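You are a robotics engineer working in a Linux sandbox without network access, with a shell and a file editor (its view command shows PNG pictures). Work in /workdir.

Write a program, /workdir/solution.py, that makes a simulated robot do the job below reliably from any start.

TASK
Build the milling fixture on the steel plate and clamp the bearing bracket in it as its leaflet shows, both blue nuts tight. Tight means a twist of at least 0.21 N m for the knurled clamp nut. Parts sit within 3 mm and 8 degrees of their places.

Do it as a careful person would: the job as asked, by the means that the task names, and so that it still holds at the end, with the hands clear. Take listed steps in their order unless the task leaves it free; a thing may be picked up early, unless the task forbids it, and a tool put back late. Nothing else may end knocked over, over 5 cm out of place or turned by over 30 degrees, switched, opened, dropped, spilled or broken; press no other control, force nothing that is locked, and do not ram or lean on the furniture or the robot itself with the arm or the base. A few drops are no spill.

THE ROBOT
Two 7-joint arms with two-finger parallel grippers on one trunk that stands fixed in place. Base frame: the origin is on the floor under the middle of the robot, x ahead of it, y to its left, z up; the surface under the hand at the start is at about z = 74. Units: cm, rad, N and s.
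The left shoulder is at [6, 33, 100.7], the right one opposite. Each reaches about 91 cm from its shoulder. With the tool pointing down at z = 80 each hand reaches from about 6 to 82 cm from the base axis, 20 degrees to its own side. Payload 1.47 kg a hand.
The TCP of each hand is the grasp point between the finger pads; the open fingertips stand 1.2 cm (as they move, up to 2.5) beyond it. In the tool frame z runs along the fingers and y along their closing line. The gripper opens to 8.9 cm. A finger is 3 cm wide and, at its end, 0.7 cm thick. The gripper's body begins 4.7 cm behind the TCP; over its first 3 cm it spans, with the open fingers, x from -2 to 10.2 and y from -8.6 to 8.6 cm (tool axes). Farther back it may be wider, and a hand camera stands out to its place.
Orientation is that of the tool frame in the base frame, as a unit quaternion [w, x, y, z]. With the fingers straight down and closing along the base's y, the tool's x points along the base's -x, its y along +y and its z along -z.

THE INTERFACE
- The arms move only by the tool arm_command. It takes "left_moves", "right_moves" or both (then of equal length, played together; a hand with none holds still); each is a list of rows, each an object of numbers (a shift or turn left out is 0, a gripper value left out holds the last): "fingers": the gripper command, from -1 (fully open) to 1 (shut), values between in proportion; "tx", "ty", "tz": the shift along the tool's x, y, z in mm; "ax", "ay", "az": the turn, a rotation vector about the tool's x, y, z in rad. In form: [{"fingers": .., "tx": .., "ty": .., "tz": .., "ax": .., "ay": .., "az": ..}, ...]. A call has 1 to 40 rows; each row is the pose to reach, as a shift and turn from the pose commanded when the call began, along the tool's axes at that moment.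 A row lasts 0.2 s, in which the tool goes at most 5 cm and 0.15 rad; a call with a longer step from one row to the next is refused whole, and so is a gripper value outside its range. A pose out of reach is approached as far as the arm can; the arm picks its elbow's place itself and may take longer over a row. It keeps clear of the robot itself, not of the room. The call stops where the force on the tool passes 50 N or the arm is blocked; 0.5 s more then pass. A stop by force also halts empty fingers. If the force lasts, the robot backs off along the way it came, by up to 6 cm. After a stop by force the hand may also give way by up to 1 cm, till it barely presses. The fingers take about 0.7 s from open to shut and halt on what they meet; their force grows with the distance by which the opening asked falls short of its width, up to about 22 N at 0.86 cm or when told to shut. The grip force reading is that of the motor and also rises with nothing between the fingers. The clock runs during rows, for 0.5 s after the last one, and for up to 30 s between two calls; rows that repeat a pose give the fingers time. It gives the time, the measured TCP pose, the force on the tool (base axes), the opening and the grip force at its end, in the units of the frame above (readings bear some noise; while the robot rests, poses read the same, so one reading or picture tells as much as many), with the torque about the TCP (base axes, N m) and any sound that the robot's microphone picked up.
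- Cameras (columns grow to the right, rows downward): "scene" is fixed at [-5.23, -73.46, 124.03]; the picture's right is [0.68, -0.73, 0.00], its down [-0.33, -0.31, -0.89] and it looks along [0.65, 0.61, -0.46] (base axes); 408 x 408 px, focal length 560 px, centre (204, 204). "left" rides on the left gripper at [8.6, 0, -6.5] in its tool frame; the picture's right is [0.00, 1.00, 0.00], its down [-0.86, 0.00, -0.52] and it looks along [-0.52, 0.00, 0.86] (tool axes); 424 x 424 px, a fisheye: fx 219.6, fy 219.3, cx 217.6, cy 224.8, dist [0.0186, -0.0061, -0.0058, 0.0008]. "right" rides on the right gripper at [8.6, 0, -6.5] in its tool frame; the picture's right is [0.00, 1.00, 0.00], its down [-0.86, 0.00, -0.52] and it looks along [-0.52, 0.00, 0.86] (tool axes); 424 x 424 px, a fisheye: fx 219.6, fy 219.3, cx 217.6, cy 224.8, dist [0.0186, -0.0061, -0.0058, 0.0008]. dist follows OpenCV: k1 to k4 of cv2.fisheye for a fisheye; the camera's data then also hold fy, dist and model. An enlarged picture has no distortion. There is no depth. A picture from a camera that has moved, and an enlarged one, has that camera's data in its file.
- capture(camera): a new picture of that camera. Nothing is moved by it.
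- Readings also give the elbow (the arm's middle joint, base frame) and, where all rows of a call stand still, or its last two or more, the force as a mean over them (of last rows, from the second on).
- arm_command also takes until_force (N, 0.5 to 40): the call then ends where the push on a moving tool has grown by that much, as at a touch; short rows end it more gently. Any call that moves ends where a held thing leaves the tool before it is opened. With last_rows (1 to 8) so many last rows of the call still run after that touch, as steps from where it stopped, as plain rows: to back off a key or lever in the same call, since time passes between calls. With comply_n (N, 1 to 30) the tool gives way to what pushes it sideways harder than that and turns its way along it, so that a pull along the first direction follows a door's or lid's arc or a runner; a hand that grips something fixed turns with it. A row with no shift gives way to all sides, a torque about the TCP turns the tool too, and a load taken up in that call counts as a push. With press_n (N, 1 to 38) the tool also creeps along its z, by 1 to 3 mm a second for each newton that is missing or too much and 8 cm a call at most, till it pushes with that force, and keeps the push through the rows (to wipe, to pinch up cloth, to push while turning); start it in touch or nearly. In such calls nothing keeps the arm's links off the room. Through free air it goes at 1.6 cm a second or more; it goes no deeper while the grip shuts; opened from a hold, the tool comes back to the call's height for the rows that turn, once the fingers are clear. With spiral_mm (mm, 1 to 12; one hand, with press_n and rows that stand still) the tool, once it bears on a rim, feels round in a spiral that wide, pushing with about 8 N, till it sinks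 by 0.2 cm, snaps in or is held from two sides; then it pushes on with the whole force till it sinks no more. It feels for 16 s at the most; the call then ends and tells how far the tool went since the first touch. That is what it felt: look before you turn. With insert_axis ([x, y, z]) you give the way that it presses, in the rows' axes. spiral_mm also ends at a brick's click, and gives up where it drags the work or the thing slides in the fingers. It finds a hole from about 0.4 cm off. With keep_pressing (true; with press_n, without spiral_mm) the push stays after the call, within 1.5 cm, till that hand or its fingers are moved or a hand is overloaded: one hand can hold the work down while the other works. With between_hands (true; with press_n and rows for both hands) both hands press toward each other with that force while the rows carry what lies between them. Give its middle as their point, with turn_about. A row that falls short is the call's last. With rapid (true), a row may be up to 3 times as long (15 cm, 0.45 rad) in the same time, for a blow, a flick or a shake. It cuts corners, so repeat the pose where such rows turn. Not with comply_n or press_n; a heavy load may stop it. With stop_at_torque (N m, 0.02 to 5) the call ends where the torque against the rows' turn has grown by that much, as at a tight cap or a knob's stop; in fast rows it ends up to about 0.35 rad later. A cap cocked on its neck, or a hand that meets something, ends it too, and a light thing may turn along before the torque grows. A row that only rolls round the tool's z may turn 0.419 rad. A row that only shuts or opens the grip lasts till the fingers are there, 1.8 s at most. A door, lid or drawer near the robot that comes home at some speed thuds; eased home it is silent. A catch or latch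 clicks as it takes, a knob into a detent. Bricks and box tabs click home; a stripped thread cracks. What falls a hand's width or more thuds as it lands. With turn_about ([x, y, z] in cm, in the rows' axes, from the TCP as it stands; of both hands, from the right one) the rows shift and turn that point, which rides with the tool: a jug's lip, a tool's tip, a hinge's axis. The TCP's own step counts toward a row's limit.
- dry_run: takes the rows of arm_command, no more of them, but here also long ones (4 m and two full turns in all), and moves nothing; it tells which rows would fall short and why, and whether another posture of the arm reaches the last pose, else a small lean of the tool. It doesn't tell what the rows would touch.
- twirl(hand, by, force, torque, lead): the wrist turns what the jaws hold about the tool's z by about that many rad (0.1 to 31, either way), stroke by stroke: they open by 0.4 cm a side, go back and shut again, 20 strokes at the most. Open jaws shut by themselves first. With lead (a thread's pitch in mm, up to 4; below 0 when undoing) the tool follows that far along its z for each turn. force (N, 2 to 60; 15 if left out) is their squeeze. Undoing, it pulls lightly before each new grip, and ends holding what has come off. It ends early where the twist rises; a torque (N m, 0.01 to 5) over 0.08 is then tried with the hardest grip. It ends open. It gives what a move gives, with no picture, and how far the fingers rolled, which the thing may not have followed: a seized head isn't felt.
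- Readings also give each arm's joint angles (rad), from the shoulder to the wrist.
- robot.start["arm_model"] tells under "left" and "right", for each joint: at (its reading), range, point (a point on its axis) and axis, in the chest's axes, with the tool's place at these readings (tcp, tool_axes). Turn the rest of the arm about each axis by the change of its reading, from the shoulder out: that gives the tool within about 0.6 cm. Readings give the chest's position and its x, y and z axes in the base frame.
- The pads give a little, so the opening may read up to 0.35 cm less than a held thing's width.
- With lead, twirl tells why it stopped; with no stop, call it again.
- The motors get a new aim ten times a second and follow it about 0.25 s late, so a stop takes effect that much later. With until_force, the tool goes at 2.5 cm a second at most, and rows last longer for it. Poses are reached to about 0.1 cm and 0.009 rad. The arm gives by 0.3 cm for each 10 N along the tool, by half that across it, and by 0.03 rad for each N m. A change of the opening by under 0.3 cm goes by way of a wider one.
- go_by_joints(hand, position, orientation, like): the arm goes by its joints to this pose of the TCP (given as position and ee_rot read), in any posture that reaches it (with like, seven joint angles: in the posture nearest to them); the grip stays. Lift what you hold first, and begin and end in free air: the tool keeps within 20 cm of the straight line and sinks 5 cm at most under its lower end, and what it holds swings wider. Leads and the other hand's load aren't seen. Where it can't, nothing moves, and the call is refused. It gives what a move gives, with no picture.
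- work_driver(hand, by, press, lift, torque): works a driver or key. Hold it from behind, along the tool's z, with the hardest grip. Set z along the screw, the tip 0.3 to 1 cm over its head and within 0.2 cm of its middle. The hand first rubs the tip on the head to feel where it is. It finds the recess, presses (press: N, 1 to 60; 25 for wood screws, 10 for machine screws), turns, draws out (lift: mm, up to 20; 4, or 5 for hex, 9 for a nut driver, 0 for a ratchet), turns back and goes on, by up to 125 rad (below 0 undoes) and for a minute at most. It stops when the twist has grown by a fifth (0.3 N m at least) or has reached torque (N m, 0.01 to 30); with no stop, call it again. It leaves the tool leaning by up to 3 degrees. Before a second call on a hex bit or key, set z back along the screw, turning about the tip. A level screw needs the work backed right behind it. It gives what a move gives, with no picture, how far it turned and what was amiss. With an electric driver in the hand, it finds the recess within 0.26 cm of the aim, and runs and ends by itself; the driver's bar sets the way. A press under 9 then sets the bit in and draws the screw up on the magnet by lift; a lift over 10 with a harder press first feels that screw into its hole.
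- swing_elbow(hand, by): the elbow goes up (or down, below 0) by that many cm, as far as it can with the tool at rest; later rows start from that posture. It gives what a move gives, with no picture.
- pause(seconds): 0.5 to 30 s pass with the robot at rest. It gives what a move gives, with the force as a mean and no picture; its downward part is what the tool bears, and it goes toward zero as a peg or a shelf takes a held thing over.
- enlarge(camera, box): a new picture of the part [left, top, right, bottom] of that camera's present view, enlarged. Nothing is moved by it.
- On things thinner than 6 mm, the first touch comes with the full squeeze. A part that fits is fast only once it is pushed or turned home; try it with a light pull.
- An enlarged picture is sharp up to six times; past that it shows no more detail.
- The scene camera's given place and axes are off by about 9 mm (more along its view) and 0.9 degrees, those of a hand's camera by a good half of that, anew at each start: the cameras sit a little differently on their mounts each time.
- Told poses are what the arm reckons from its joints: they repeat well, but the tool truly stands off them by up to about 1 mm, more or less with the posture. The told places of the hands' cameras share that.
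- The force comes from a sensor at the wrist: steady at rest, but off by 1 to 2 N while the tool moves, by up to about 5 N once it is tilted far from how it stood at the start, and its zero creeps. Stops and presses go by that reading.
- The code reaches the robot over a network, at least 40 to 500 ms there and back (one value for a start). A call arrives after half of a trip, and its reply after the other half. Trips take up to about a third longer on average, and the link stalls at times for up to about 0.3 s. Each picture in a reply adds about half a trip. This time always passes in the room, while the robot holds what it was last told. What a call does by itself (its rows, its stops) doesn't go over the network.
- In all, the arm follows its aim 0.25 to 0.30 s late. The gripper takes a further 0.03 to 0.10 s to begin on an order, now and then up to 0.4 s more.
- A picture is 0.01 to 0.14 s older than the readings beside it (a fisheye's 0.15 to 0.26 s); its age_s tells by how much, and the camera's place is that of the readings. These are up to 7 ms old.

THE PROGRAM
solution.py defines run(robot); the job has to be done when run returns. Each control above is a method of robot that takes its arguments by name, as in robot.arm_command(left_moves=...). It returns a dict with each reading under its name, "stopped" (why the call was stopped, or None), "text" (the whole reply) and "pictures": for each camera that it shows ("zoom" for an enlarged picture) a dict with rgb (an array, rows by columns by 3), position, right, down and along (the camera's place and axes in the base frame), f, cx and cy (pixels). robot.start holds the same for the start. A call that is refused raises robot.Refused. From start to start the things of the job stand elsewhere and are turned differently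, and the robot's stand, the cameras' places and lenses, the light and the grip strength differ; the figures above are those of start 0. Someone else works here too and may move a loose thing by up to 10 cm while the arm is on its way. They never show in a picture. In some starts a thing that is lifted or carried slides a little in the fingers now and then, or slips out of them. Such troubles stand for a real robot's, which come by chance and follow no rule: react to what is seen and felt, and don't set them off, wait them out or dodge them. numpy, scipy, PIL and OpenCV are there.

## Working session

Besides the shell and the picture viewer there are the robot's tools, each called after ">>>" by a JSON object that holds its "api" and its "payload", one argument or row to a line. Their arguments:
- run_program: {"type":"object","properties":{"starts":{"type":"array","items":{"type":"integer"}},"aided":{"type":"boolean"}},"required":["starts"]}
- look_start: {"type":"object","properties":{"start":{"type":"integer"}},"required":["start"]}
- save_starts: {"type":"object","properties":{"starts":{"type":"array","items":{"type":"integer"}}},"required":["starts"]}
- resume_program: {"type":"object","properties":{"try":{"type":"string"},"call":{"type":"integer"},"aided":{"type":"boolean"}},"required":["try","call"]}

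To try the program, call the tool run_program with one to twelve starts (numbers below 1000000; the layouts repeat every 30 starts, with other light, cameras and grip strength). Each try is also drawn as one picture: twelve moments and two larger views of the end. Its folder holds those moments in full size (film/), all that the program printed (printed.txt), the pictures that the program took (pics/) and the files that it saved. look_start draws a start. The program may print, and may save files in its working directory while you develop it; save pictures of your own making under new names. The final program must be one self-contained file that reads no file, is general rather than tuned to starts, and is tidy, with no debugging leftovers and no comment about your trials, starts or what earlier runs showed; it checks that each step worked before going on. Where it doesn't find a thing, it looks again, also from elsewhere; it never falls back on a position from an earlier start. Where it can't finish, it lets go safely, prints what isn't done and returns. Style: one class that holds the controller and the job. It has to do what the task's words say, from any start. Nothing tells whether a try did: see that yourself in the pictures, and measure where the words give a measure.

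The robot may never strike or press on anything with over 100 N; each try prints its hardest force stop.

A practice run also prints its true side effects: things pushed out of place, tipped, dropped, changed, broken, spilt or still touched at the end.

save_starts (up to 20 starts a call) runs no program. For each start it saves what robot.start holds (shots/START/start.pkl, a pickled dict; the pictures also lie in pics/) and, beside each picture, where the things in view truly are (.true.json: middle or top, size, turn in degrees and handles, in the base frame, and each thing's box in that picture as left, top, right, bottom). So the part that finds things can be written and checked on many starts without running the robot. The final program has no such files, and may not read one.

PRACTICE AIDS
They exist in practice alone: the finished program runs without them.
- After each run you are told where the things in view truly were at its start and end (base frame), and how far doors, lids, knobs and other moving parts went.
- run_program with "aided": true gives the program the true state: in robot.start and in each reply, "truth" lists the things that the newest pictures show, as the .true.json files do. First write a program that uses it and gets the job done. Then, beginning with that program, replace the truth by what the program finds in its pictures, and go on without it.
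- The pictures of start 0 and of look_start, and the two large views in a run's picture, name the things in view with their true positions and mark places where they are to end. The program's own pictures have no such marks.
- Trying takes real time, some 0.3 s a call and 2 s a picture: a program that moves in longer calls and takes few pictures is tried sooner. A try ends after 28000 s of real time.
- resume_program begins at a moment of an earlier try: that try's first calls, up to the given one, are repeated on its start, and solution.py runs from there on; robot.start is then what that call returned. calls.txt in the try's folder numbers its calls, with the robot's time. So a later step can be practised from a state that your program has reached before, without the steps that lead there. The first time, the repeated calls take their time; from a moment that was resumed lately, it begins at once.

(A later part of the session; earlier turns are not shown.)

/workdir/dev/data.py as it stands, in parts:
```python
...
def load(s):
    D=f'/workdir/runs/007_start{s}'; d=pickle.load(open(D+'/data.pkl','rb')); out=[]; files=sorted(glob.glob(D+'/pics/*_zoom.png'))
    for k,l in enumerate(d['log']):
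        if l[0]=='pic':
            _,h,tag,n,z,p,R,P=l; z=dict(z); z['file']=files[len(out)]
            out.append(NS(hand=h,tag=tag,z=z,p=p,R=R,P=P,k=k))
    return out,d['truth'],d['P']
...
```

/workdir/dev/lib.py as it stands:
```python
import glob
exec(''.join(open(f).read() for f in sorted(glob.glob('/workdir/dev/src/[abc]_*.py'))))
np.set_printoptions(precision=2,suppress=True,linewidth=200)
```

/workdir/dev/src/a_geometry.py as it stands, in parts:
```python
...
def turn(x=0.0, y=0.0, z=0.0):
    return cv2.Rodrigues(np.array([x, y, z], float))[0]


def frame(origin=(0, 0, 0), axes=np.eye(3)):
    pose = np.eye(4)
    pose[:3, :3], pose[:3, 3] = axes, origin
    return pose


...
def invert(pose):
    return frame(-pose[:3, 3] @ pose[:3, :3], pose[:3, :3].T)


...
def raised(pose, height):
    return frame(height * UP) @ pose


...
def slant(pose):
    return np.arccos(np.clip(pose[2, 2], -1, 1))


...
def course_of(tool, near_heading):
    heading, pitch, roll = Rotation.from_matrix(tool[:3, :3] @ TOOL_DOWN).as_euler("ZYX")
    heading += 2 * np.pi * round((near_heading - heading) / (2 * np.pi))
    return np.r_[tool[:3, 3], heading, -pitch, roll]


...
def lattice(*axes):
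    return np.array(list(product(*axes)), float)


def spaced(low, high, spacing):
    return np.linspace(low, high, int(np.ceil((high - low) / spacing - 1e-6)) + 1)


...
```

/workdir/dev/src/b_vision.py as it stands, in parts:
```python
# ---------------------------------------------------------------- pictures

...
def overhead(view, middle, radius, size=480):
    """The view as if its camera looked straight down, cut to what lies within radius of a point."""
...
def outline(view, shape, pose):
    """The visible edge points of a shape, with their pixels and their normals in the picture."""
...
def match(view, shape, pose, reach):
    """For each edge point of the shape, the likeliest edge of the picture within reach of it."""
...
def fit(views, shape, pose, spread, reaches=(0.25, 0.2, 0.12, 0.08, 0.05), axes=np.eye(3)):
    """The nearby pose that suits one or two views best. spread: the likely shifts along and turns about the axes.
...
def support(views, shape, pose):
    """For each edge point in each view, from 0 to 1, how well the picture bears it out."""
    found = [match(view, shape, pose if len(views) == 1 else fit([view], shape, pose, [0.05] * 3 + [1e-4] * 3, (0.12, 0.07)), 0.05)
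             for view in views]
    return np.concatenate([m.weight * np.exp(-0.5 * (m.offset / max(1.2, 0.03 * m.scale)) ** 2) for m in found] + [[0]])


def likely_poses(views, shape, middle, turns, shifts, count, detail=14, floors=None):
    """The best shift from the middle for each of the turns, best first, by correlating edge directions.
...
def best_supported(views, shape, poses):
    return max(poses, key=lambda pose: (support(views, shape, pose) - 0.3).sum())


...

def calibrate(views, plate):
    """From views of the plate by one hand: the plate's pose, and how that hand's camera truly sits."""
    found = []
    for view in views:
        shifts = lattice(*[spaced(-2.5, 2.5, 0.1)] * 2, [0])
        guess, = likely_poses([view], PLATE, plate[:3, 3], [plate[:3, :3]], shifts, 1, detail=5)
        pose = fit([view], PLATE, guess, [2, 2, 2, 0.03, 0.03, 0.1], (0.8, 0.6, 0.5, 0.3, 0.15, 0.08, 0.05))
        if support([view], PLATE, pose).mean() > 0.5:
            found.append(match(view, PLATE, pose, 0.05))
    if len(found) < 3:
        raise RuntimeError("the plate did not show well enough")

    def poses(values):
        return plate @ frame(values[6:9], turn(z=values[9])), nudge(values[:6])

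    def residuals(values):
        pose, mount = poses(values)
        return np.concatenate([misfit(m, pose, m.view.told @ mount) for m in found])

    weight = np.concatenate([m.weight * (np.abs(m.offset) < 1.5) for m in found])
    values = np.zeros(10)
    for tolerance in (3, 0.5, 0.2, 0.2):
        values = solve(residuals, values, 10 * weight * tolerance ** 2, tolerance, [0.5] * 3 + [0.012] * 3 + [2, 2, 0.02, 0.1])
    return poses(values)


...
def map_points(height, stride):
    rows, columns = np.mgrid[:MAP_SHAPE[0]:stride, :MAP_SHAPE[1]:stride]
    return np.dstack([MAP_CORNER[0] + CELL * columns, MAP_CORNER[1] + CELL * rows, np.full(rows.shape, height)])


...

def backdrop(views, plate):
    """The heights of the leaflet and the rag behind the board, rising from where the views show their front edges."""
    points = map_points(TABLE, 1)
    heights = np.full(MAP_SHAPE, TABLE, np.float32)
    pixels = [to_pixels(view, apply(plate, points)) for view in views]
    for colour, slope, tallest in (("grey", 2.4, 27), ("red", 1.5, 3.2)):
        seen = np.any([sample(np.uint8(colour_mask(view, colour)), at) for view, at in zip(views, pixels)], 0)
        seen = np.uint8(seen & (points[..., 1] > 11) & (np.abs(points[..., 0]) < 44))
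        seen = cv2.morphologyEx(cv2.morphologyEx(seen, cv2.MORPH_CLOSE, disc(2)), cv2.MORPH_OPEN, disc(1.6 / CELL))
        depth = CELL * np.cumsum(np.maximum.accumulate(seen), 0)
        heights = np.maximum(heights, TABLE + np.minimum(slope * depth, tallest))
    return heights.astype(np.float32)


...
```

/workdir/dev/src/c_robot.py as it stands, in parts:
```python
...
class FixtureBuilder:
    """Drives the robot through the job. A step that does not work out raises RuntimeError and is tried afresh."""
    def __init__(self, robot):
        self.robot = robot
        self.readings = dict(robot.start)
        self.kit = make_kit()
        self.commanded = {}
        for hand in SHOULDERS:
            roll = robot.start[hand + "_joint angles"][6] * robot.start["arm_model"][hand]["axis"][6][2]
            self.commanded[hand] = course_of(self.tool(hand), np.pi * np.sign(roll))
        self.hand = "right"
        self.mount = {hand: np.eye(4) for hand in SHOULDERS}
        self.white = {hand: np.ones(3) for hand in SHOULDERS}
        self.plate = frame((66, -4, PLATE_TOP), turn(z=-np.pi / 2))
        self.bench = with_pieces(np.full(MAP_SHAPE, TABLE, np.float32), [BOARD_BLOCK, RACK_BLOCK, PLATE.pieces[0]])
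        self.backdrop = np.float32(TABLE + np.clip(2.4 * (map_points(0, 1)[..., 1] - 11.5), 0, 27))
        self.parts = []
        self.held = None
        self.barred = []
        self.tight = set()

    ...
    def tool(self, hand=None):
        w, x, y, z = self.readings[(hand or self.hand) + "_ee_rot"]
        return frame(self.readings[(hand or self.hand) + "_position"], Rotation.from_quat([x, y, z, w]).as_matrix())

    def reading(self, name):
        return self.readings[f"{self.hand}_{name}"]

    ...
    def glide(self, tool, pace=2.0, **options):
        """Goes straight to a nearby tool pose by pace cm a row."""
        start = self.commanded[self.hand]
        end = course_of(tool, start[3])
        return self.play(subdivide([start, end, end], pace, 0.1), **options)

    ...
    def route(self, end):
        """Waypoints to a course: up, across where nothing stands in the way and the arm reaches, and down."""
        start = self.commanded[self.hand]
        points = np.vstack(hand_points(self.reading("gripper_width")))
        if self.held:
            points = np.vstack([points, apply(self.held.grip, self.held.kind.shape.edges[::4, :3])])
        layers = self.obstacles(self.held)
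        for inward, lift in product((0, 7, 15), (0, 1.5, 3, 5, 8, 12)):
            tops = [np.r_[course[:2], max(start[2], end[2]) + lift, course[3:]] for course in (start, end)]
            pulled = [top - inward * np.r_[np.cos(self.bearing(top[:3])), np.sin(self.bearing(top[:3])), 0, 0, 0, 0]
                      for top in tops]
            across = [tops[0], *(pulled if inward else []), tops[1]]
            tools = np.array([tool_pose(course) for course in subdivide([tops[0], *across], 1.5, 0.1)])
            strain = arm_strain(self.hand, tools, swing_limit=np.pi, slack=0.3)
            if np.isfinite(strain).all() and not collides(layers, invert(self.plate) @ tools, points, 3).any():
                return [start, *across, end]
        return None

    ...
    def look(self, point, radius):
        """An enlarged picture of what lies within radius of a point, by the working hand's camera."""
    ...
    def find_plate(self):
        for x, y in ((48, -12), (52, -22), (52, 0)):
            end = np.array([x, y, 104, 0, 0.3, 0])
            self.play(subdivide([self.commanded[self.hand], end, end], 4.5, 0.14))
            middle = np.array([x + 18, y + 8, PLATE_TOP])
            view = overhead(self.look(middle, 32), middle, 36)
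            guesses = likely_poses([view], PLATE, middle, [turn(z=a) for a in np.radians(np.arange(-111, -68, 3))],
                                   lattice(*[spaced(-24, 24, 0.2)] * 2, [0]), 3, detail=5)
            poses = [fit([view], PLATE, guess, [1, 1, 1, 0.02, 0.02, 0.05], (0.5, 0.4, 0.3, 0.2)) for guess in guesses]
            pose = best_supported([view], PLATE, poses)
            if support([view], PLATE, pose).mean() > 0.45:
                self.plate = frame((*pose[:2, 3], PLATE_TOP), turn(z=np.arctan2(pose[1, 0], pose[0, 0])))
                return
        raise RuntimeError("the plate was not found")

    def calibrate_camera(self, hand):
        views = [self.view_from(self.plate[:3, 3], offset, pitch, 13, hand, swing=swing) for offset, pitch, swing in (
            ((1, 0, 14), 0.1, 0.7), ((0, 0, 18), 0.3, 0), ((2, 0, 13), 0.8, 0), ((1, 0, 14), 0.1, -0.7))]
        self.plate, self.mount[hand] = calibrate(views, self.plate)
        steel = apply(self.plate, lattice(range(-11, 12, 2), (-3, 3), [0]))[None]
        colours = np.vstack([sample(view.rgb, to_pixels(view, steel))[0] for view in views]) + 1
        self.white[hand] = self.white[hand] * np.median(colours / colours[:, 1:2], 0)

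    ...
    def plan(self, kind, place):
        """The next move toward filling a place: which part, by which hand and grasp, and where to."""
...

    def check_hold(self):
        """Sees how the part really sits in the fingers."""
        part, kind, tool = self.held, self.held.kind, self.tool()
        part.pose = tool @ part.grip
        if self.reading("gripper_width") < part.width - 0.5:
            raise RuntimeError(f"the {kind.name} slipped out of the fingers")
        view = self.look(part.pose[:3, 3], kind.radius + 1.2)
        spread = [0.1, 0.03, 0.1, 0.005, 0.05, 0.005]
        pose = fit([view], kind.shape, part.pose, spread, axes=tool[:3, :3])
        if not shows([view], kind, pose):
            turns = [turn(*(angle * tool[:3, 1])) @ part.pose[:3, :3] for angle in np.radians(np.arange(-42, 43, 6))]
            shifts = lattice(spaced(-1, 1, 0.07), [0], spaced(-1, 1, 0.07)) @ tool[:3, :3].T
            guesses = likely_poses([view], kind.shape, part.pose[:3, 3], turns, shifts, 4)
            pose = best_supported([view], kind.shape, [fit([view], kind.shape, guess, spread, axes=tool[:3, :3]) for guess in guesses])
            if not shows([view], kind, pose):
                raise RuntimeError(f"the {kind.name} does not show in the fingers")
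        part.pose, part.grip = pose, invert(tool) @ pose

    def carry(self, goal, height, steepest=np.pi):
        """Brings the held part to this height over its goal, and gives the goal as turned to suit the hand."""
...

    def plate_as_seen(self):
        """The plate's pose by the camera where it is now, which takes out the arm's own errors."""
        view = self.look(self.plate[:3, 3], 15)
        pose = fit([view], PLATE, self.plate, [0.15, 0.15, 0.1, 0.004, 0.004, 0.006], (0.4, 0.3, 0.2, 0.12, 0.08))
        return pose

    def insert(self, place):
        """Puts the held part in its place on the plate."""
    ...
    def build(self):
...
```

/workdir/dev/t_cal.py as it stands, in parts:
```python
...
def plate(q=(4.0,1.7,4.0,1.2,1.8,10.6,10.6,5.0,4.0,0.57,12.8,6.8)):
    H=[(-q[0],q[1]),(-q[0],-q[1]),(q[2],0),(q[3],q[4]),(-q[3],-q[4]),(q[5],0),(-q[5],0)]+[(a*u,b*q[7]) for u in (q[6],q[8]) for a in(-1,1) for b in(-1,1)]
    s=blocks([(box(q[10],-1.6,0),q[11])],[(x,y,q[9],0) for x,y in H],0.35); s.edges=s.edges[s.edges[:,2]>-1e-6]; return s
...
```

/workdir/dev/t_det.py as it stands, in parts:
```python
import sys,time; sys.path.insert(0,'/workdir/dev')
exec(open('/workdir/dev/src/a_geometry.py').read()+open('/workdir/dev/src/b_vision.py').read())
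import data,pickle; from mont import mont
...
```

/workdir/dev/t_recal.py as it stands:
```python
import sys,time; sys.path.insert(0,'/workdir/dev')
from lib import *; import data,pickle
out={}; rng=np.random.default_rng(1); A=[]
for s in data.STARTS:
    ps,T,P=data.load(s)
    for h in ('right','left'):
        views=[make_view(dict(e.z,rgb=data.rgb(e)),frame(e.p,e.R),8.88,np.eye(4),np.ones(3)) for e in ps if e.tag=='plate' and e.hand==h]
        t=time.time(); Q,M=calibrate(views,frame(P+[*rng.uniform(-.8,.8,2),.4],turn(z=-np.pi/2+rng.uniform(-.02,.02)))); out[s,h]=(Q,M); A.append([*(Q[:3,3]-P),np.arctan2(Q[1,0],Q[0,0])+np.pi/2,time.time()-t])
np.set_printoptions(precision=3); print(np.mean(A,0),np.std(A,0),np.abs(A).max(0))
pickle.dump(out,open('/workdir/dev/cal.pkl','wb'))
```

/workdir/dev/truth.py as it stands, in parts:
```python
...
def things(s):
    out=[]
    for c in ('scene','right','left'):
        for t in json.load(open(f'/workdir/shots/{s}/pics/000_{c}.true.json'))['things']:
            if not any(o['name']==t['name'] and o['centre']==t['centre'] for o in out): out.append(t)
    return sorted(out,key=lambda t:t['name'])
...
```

View /workdir/dev/m.png

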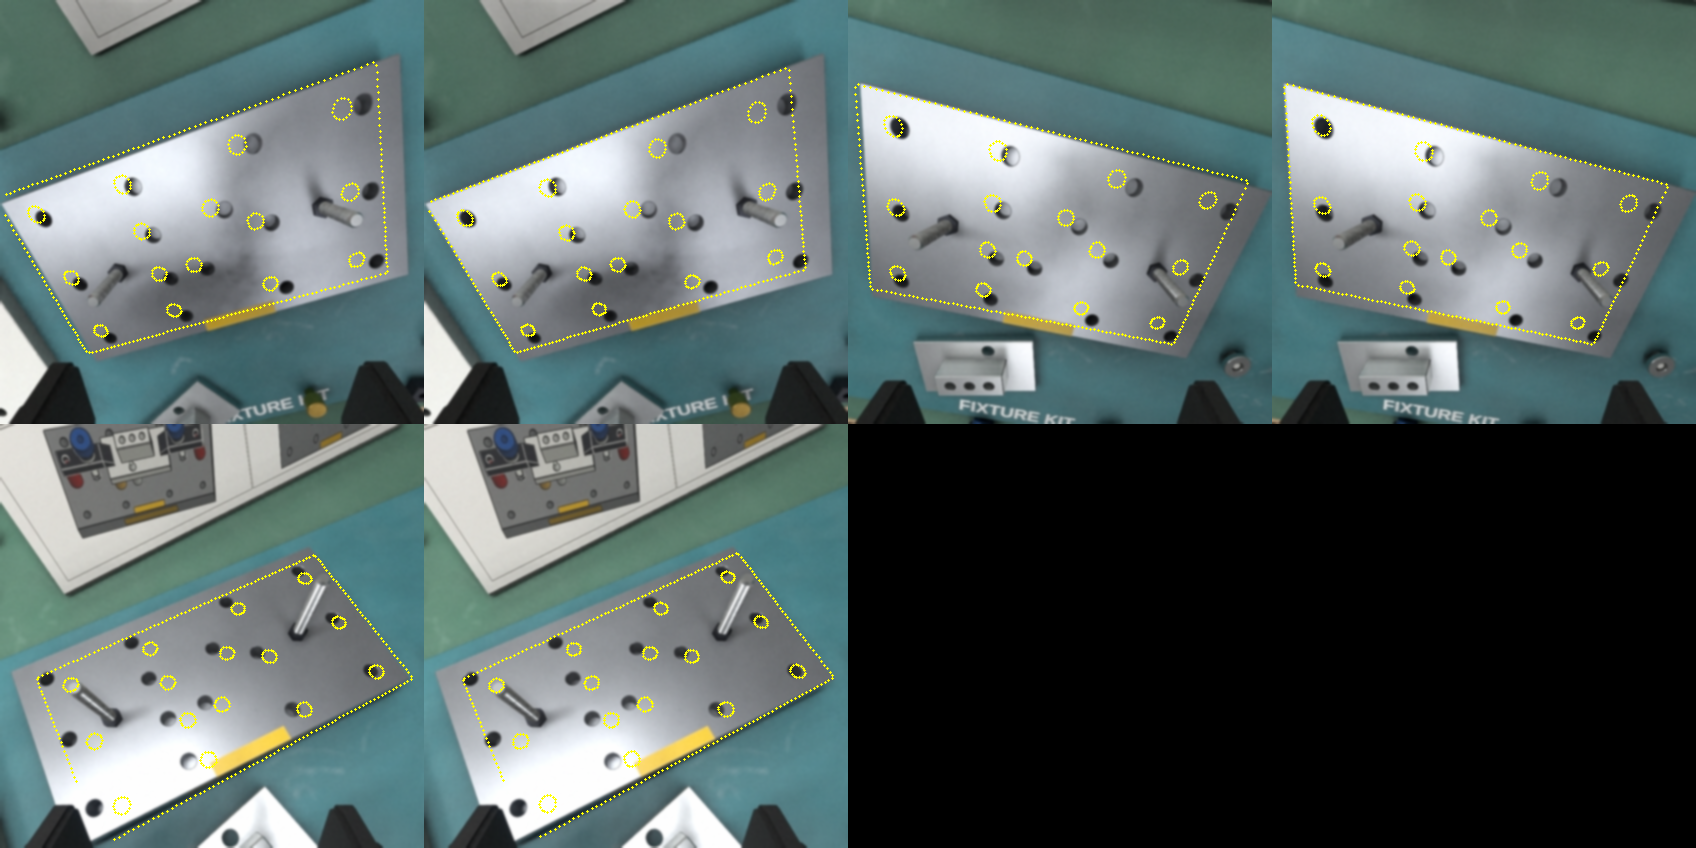

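```bash
cd /workdir/dev && python3 - <<'EOF'
s=open('src/b_vision.py').read()
a=s.index('def calibrate'); b=s.index('        if support([view], PLATE, pose).mean() > 0.5:')
s=s[:a]+'''def plate_in(view, plate, window, headings=(0,)):
    """The plate's pose by one view of a camera that is not yet calibrated, and how well the view supports it."""
    shifts = lattice(*[spaced(-window, window, 0.2)] * 2, [0])
    turns = [turn(z=heading) @ plate[:3, :3] for heading in headings]
    guesses = [likely_poses([view], PLATE, plate[:3, 3] + rise * UP, turns, shifts, 1, detail=5)[0] for rise in spaced(-1.6, 1.6, 0.8)]
    poses = [fit([view], PLATE, guess, [2, 2, 2, 0.03, 0.03, 0.1], (0.8, 0.6, 0.5, 0.3, 0.15, 0.08, 0.05)) for guess in guesses]
    pose = best_supported([view], PLATE, poses)
    return pose, support([view], PLATE, pose).mean()


def calibrate(views, plate):
    """From views of the plate by one hand: the plate's pose, and how that hand's camera truly sits."""
    seen = [(view, *plate_in(view, plate, 3.0)) for view in views]
    found = [match(view, PLATE, pose, 0.05) for view, pose, clarity in seen if clarity > 0.6]
'''+s[s.index('    if len(found) < 3:'):]
open('src/b_vision.py','w').write(s)
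s=open('src/c_robot.py').read()
a=s.index('            view = overhead(self.look'); b=s.index('                self.plate = frame((*pose[:2, 3]')
s=s[:a]+'''            view = overhead(self.look(middle, 32), middle, 36)
            pose, clarity = plate_in(view, frame(middle, self.plate[:3, :3]), 24, np.radians(np.arange(-21, 22, 3)))
            if clarity > 0.6:
'''+s[b:]
open('src/c_robot.py','w').write(s)
EOF
python3 t_recal.py
cat > src/z_debug.py <<'EOF'


# ================= DEBUG (development only)
import time as _time, pickle as _pickle, traceback as _tb, functools as _ft
np.set_printoptions(precision=2, suppress=True, linewidth=220)
_log = open("log.txt", "w", buffering=1); _B = [None]; _n = [0]; _calls = [0]; _truth = {}; _events = []
def L(*a):
    b = _B[0]; print("[%4.0f c%d]" % (b.readings.get("clock", 0), _calls[0]), *a, file=_log)
def short(x):
    b = _B[0]
    if isinstance(x, Record):
        if hasattr(x, "name"): return x.name.split()[-1]
        if hasattr(x, "part"): return "%s %s cost %.1f w%.1f tool %s rest %s" % (short(x.part), x.hand, x.cost, x.width, course_of(x.tool, 0), x.rest is not None and short(x.rest))
        if hasattr(x, "kind"): return short(x.kind) + short(x.pose)
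        return "rec"
    if isinstance(x, np.ndarray) and x.shape == (4, 4): return "%s T%.0f" % (x[:3, 3], np.degrees(slant(x)))
    if isinstance(x, list): return "[%d]" % len(x)
    return str(x)
def overlay(views, shape, pose, tag):
    ims = []
    for v in views:
        im = np.uint8(np.clip(v.rgb[..., ::-1], 0, 255)).copy()
        for u in outline(v, shape, pose)[1]: cv2.circle(im, (int(u[0] + .5), int(u[1] + .5)), 1, (0, 255, 255), -1)
        im = cv2.resize(im, (360, 360), interpolation=cv2.INTER_AREA); cv2.putText(im, "%d %s" % (_n[0], tag), (3, 14), 0, .5, (255, 255, 255), 1); ims.append(im)
    cv2.imwrite("o%03d_%s.jpg" % (_n[0], tag.split()[0]), np.hstack(ims)); _n[0] += 1
    return _n[0] - 1
def near_truth(kind, pose):
    ts = [t for t in _truth.get("now", []) if t["name"].split()[-1] == kind.name.split()[-1]]
    if not ts: return ""
    t = min(ts, key=lambda t: np.linalg.norm(pose[:3, 3] - t["centre"])); return "err %s trueT%d" % (pose[:3, 3] - t["centre"], t["tilt"])
_where = [""]
_shows = shows
def shows(views, kind, pose):
    ok = _shows(views, kind, pose); s = support(views, kind.shape, pose).mean()
    L("   shows#%d" % overlay(views, kind.shape, pose, "%s %s %.2f %s" % (_where[-1], short(kind), s, ok)), _where[-1], short(kind), short(pose), "%.2f" % s, ok, near_truth(kind, pose))
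    return ok
class Spy:
    def __init__(s, r): s.r = r; s.start = r.start; s.Refused = r.Refused
    def __getattr__(s, name):
        def f(**k):
            r = getattr(s.r, name)(**k); _calls[0] += 1; h = _B[0].hand
            if "truth" in r and name in ("enlarge", "capture"): _truth["now"] = r["truth"]
            opts = {a: b for a, b in k.items() if "moves" not in a}
            if name == "dry_run":
                if any("short" in key for key in r): L("   dry:", r["text"][:400].replace("\n", " "))
            elif name != "enlarge" and (opts or r.get("stopped")):
                L("    ", name, opts, "->", np.array(r[h + "_position"]), "F", np.array(r[h + "_force"]), "M", np.array(r[h + "_ft_torque"]), "w", r[h + "_gripper_width"], "|", r.get("stopped"), "|",
                  {a: b for a, b in r.items() if not a.startswith(("left_", "right_", "chest")) and a not in ("text", "pictures", "stopped", "clock", "truth")})
            elif r.get("sound") or r.get("heard"): L("   sound", r.get("sound"), r.get("heard"))
            return r
        return f
def _wrap(name):
    f = getattr(FixtureBuilder, name)
    def g(self, *a, **k):
        t = _time.process_time(); _where.append(name)
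        try: r = f(self, *a, **k)
        except RuntimeError as e:
            if not hasattr(e, "told"): e.told = 1; L("!!", name, *map(short, a), "RAISED", e); _events.append("%.0f:%s" % (self.readings["clock"], e))
            raise
        finally: _where.pop()
        extra = ""
        if name == "plate_as_seen": extra = "shift %s rot %s" % ((r - self.plate)[:3, 3], 100 * Rotation.from_matrix(r[:3, :3] @ self.plate[:3, :3].T).as_rotvec())
        if name in ("check_hold", "pick") and self.held: extra = "grip %s axis %s w %.2f" % (self.held.grip[:3, 3], self.held.grip[:3, 2], self.reading("gripper_width"))
        if name == "carry": extra = "course %s" % self.commanded[self.hand]
        if name == "aim": extra = "course %s" % course_of(r, 0)
        if name == "calibrate_camera": extra = "%s %s" % (self.plate[:3, 3], self.mount[self.hand][:3, 3])
        L(name, *map(short, a), "=>", short(r) if r is not None else "", extra, "cpu%.1f" % (_time.process_time() - t))
        if name in ("fill", "prepare"): _save(self)
        return r
    setattr(FixtureBuilder, name, g)
def _save(b):
    st = {k: v for k, v in b.__dict__.items() if k not in ("robot", "kit", "parts", "readings", "held", "bench")}
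    st["parts"] = [dict(p.__dict__, kind=b.kit.index(p.kind) if 0 else [k.name for k in b.kit].index(p.kind.name)) for p in b.parts]
    st["backdrop"] = st["backdrop"].astype(np.float16); st["lens"] = {h: dict(p, rgb=p["rgb"][:, :1]) for h, p in b.robot.start["pictures"].items()}
    _pickle.dump(st, open("state_%d.pkl" % _calls[0], "wb")); L("saved state", _calls[0])
for _name in ("find_plate calibrate_camera identify search plan pick check_hold carry aim set_down plate_as_seen insert feel_in confirm fill prepare "
              "tighten start_nut stroke inspect".split()):
    if hasattr(FixtureBuilder, _name): _wrap(_name)
_print = print
def run(robot):
    global print
    b = FixtureBuilder(Spy(robot)); _B[0] = b
    print = lambda *a, **k: _print(*a, **k) if k or not str(a[0]).startswith("Trying") else None
    try: b.build()
    except Exception: _print(_tb.format_exc()[-700:]); L(_tb.format_exc())
    _print("placed", sum(p.placed for p in b.parts), "cpu %.0f" % _time.process_time(), "events", len(_events))
EOF
cat > build.sh <<'EOF'
#!/bin/bash
# build.sh [clean]
cd /workdir/dev/src
if [ "$1" = clean ]; then cat a_*.py b_*.py c_*.py > /workdir/solution.py; else cat a_*.py b_*.py c_*.py z_debug.py $2 > /workdir/solution.py; fi
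python3 -c "import ast;ast.parse(open('/workdir/solution.py').read())" && wc -l /workdir/solution.py
EOF
chmod +x build.sh; ./build.sh
cat > t_plan.py <<'EOF'
import sys,time; sys.path.insert(0,'/workdir/dev')
from lib import *; import pickle; from truth import things
class R: start=pickle.load(open('/workdir/shots/0/start.pkl','rb'))
B=FixtureBuilder(R)
def setup(s):
    T=things(s); w=[t['centre'] for t in T if t['name']=='thick washer']; B.plate=frame([w[0][0]+7,max(a[1] for a in w)+18,76.8],turn(z=-np.pi/2)); B.parts=[]
    X=map_points(0,1); B.backdrop=np.float32(TABLE+np.where(X[...,0]>-10,np.clip(2.4*(X[...,1]-15),0,27),np.clip(1.5*(X[...,1]-15.5),0,3.2)))
    for t in T:
        k=[k for k in B.kit if k.name.split()[-1]==t['name'].split()[-1]]
        if not k: continue
        k=k[0]; ax=turn(z=np.radians(t['yaw']+180))@(turn(y=np.radians(t['tilt'])) if k.round else np.eye(3))
        p=frame(t['centre'],ax)
        if not k.round: p[2,3]=max(p[2,3],75.4 if t['tilt'] else 0)
        B.parts.append(Record(kind=k,pose=p,placed=False,grip=None))
if __name__=='__main__':
  for s in map(int,sys.argv[1:]):
    setup(s); o=[]; t0=time.time()
    for k in B.kit:
        for pl in k.places:
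            txt=k.name.split()[-1][:3]
            for i in range(3):
                try: st=B.plan(k,pl)
                except RuntimeError as e: txt+=' FAIL(%d)'%sum(p.kind is k for p in B.parts); B.parts.append(Record(kind=k,pose=B.plate@pl,placed=True,grip=None)); break
                txt+=' %s%.0f/%.1f'%(st.hand[0],np.degrees(np.arccos(-st.tool[2,2])),st.cost)
                if st.rest is None: st.part.pose=B.plate@pl; st.part.placed=True; break
                st.part.pose=st.rest; txt+='>'
            o.append(txt)
    print(s,B.plate[:2,3],'%.0fs'%(time.time()-t0),', '.join(o))
EOF
python3 t_plan.py 0 21
```

```text
[0.033 0.003 0.401 0.    0.793] [0.079 0.08  0.005 0.004 0.01 ] [0.228 0.186 0.411 0.01  0.811]
1201 /workdir/solution.py
0 [62. -8.] 29s pad l0/0.8, pad r0/1.0, pad l10/1.1, pin r0/0.6, pin l40/4.1, pos l0/0.4, pos l20/1.0, bra r0/0.5, str r0/0.8, str r0/0.6, was r0/1.4, was r0/1.4, nut r0/0.5, nut r0/0.5
21 [77.  7.] 18s pad l20/1.5, pad l10/1.3, pad FAIL(3), pin l20/0.9, pin l10/1.1, pos l10/0.6, pos l30/1.7, bra l20/0.7, str l20/3.1, str r0/21.7> r0/21.5> r0/21.5>, was l20/2.3, was r20/1.7, nut l10/0.8, nut r20/1.0
```

```bash
cd /workdir/dev && cat > src/x_stopnut.py <<'EOF'
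_ins = FixtureBuilder.insert
def _insert(self, place):
    if "nut" in self.held.kind.name:
        kind = self.held.kind
        goal = self.carry(self.plate @ place, kind.entry + 0.8); self.check_hold()
        goal = self.plate_as_seen() @ invert(self.plate) @ goal; tool = self.aim(goal)
        self.glide(raised(tool, kind.entry + 0.4)); L("nut ready", tool.tolist()); _save(self)
        self.glide(raised(tool, 0), 0.08, until_force=4); L("nut above seat", self.tool()[:3, 3] - tool[:3, 3])
        raise ValueError("stop")
    _ins(self, place)
FixtureBuilder.insert = _insert
EOF
./build.sh debug x_stopnut.py
```

```text
1212 /workdir/solution.py
```

>>> {"api": "run_program", "payload": {
  "starts": [32,60,44],
  "aided": true
}}

```text
start 32: the program ran to its end; ended at 753 s after 441 calls; force stops 0; side effects: none; picture: runs/008_start32/film.png
truly, at the start (base frame, cm): rest pad middle [44.1, 31.6, 75.3], turned -160.0 degrees; rest pad middle [70.8, 27.9, 76.1], turned 88.0 degrees; rest pad middle [67.4, 12.5, 76.1], turned 11.0 degrees; locating pin middle [70.7, 14.4, 76.9], turned 14.0 degrees; locating pin middle [48.7, 30.6, 76.9], turned -157.0 degrees; heel post middle [51.3, 36.3, 76.2], turned 2.0 degrees; heel post middle [69.8, 18.5, 77.0], turned 143.0 degrees; bearing bracket middle [48.8, 3.7, 76.5], turned 77.0 degrees; clamping strap middle [41.1, -33.8, 75.1], turned 77.0 degrees; thick washer middle [55.0, -21.0, 75.9], turned -90.0 degrees; clamping strap middle [51.4, -34.9, 75.4], turned 108.0 degrees; thick washer middle [55.0, -26.5, 75.9], turned -90.0 degrees; knurled clamp nut middle [61.0, -36.7, 75.7], turned -152.0 degrees; knurled clamp nut middle [45.1, -10.0, 75.7], turned 147.0 degrees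; fixture plate middle [62.0, -3.0, 78.3], turned -90.0 degrees; fixture kit board middle [57.0, -3.0, 75.2], turned -90.0 degrees
truly, at the end (base frame, cm): rest pad middle [63.7, 1.0, 76.9], turned 158.0 degrees; rest pad middle [60.3, 1.0, 76.9], turned 82.0 degrees; rest pad middle [62.0, -7.0, 76.9], turned 11.0 degrees; locating pin middle [60.2, -1.8, 77.7], turned -61.0 degrees; locating pin middle [63.8, -4.2, 77.7], turned 164.0 degrees; heel post middle [62.0, -13.6, 77.8], turned -13.0 degrees; heel post middle [62.0, 7.6, 77.8], turned 99.0 degrees; bearing bracket middle [62.1, -3.0, 79.9], turned 90.0 degrees; clamping strap middle [41.1, -33.8, 75.1], turned 77.0 degrees; thick washer middle [55.0, -21.0, 75.9], turned -90.0 degrees; clamping strap middle [62.0, 4.7, 79.8], turned 90.0 degrees; thick washer middle [55.0, -26.5, 75.9], turned -90.0 degrees; knurled clamp nut middle [61.0, -36.7, 75.7], turned -153.0 degrees; knurled clamp nut middle [45.1, -10.0, 75.7], turned 147.0 degrees; sliding jaw middle [66.0, 47.8, 75.1], turned 92.0 degrees; fixed jaw middle [66.0, 54.2, 75.1], turned 92.0 degrees
Not finished: a clamping strap could not be put in its place.
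placed 9 cpu 83 events 15

start 60: the program ran to its end; ended at 198 s after 155 calls; force stops 0; side effects: none; picture: runs/008_start60/film.png
truly, at the start (base frame, cm): rest pad middle [51.7, 5.2, 76.1], turned -72.0 degrees; rest pad middle [44.3, 10.4, 76.1], turned -47.0 degrees; rest pad middle [60.3, 26.5, 75.3], turned 18.0 degrees; locating pin middle [75.6, 11.8, 74.7], turned -90.0 degrees; locating pin middle [49.3, 0.7, 76.9], turned -32.0 degrees; heel post middle [72.2, 27.4, 76.2], turned -82.0 degrees; heel post middle [39.1, 2.5, 76.2], turned -123.0 degrees; bearing bracket middle [42.7, -39.3, 76.5], turned -170.0 degrees; clamping strap middle [40.7, -26.1, 75.1], turned -81.0 degrees; thick washer middle [55.0, -26.0, 75.9], turned -90.0 degrees; clamping strap middle [60.6, -37.9, 75.4], turned -170.0 degrees; thick washer middle [55.0, -31.5, 75.9], turned -90.0 degrees; knurled clamp nut middle [49.3, -23.3, 75.7], turned 111.0 degrees; knurled clamp nut middle [43.8, -10.9, 75.7], turned 163.0 degrees; fixture plate middle [62.0, -8.0, 78.3], turned -90.0 degrees; fixture kit board middle [57.0, -8.0, 75.2], turned -90.0 degrees
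truly, at the end (base frame, cm): rest pad middle [51.7, 5.2, 76.1], turned -72.0 degrees; rest pad middle [44.3, 10.4, 76.1], turned -47.0 degrees; rest pad middle [60.3, 26.5, 75.3], turned 18.0 degrees; locating pin middle [75.6, 11.8, 74.7], turned -90.0 degrees; locating pin middle [49.3, 0.7, 76.9], turned -32.0 degrees; heel post middle [72.2, 27.4, 76.2], turned -82.0 degrees; heel post middle [39.1, 2.5, 76.2], turned -123.0 degrees; bearing bracket middle [42.7, -39.3, 76.5], turned -170.0 degrees; clamping strap middle [40.7, -26.1, 75.1], turned -81.0 degrees; thick washer middle [55.0, -26.0, 75.9], turned -90.0 degrees; clamping strap middle [60.6, -37.9, 75.4], turned -170.0 degrees; thick washer middle [55.0, -31.5, 75.9], turned -90.0 degrees; knurled clamp nut middle [49.3, -23.3, 75.7], turned 111.0 degrees; knurled clamp nut middle [43.8, -10.9, 75.7], turned 163.0 degrees; towel middle [84.6, 14.5, 75.9], its own corners [[82.9, 13.6, 74.1], [78.7, 6.1, 75.2], [89.6, 6.0, 74.1], [93.1, 26.3, 74.1]], 25% lying open; sliding jaw middle [66.0, 42.8, 75.1], turned 92.0 degrees
Not finished: the hand found no way back.
Traceback (most recent call last):
  File "solution.py", line 1199, in run
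    try: b.build()
         ~~~~~~~^^
  File "solution.py", line 1111, in build
    self.park()
    ~~~~~~~~~^^
  File "solution.py", line 738, in park
    raise RuntimeError("the hand found no way back")
RuntimeError: the hand found no way back

placed 0 cpu 34 events 1

start 44: the program ran to its end; ended at 468 s after 298 calls; force stops 0; side effects: none; picture: runs/008_start44/film.png
truly, at the start (base frame, cm): rest pad middle [48.1, 34.6, 74.9], turned -157.0 degrees; rest pad middle [66.8, 33.4, 75.3], turned 170.0 degrees; rest pad middle [42.9, -0.7, 76.1], turned 7.0 degrees; locating pin middle [49.1, 17.7, 76.9], turned 27.0 degrees; locating pin middle [71.0, 8.4, 76.9], turned 176.0 degrees; heel post middle [41.5, 9.2, 76.2], turned 121.0 degrees; heel post middle [52.5, -2.2, 77.0], turned -111.0 degrees; bearing bracket middle [43.5, -21.7, 76.5], turned -36.0 degrees; clamping strap middle [66.1, -20.7, 75.4], turned 177.0 degrees; thick washer middle [55.0, -21.0, 75.9], turned -90.0 degrees; clamping strap middle [54.4, -36.1, 75.4], turned 95.0 degrees; thick washer middle [55.0, -26.5, 75.9], turned -90.0 degrees; knurled clamp nut middle [65.0, -27.6, 75.7], turned 9.0 degrees; knurled clamp nut middle [68.0, -36.5, 75.7], turned -131.0 degrees; fixture kit board middle [57.0, -3.0, 75.2], turned -90.0 degrees; fixture plate middle [62.0, -3.0, 78.3], turned -90.0 degrees
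truly, at the end (base frame, cm): rest pad middle [62.0, -7.0, 76.9], turned 177.0 degrees; rest pad middle [60.3, 1.0, 76.9], turned 175.0 degrees; rest pad middle [63.7, 1.0, 76.9], turned 23.0 degrees; locating pin middle [63.8, -4.2, 77.7], turned 8.0 degrees; locating pin middle [60.2, -1.8, 77.7], turned 126.0 degrees; heel post middle [41.5, 9.2, 76.2], turned 121.0 degrees; heel post middle [52.5, -2.2, 77.0], turned -111.0 degrees; bearing bracket middle [43.5, -21.7, 76.5], turned -36.0 degrees; clamping strap middle [66.1, -20.7, 75.4], turned 177.0 degrees; thick washer middle [55.0, -21.0, 75.9], turned -90.0 degrees; clamping strap middle [54.4, -36.1, 75.4], turned 96.0 degrees; thick washer middle [55.0, -26.5, 75.9], turned -90.0 degrees; knurled clamp nut middle [65.0, -27.6, 75.7], turned 9.0 degrees; knurled clamp nut middle [68.0, -36.5, 75.7], turned -131.0 degrees; sliding jaw middle [66.0, 47.8, 75.1], turned 92.0 degrees; fixed jaw middle [66.0, 54.2, 75.1], turned 92.0 degrees
Not finished: a locating pin could not be put in its place.
placed 4 cpu 69 events 8
```

```bash
cd /workdir; ls; wc -l dev/src/*; cat dev/build.sh; ls runs | tail -20
```

```text
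dev
pics
runs
shots
solution.py
start0
  313 dev/src/a_geometry.py
  306 dev/src/b_vision.py
  496 dev/src/c_robot.py
   11 dev/src/x_stopnut.py
   86 dev/src/z_debug.py
 1212 total
#!/bin/bash
# build.sh [clean]
cd /workdir/dev/src
if [ "$1" = clean ]; then cat a_*.py b_*.py c_*.py > /workdir/solution.py; else cat a_*.py b_*.py c_*.py z_debug.py $2 > /workdir/solution.py; fi
python3 -c "import ast;ast.parse(open('/workdir/solution.py').read())" && wc -l /workdir/solution.py
005_start8
006_start11
006_start17
006_start5
006_start8
007_start30
007_start36
007_start37
007_start38
007_start40
007_start43
007_start48
007_start51
007_start53
007_start55
007_start56
007_start57
008_start32
008_start44
008_start60
```

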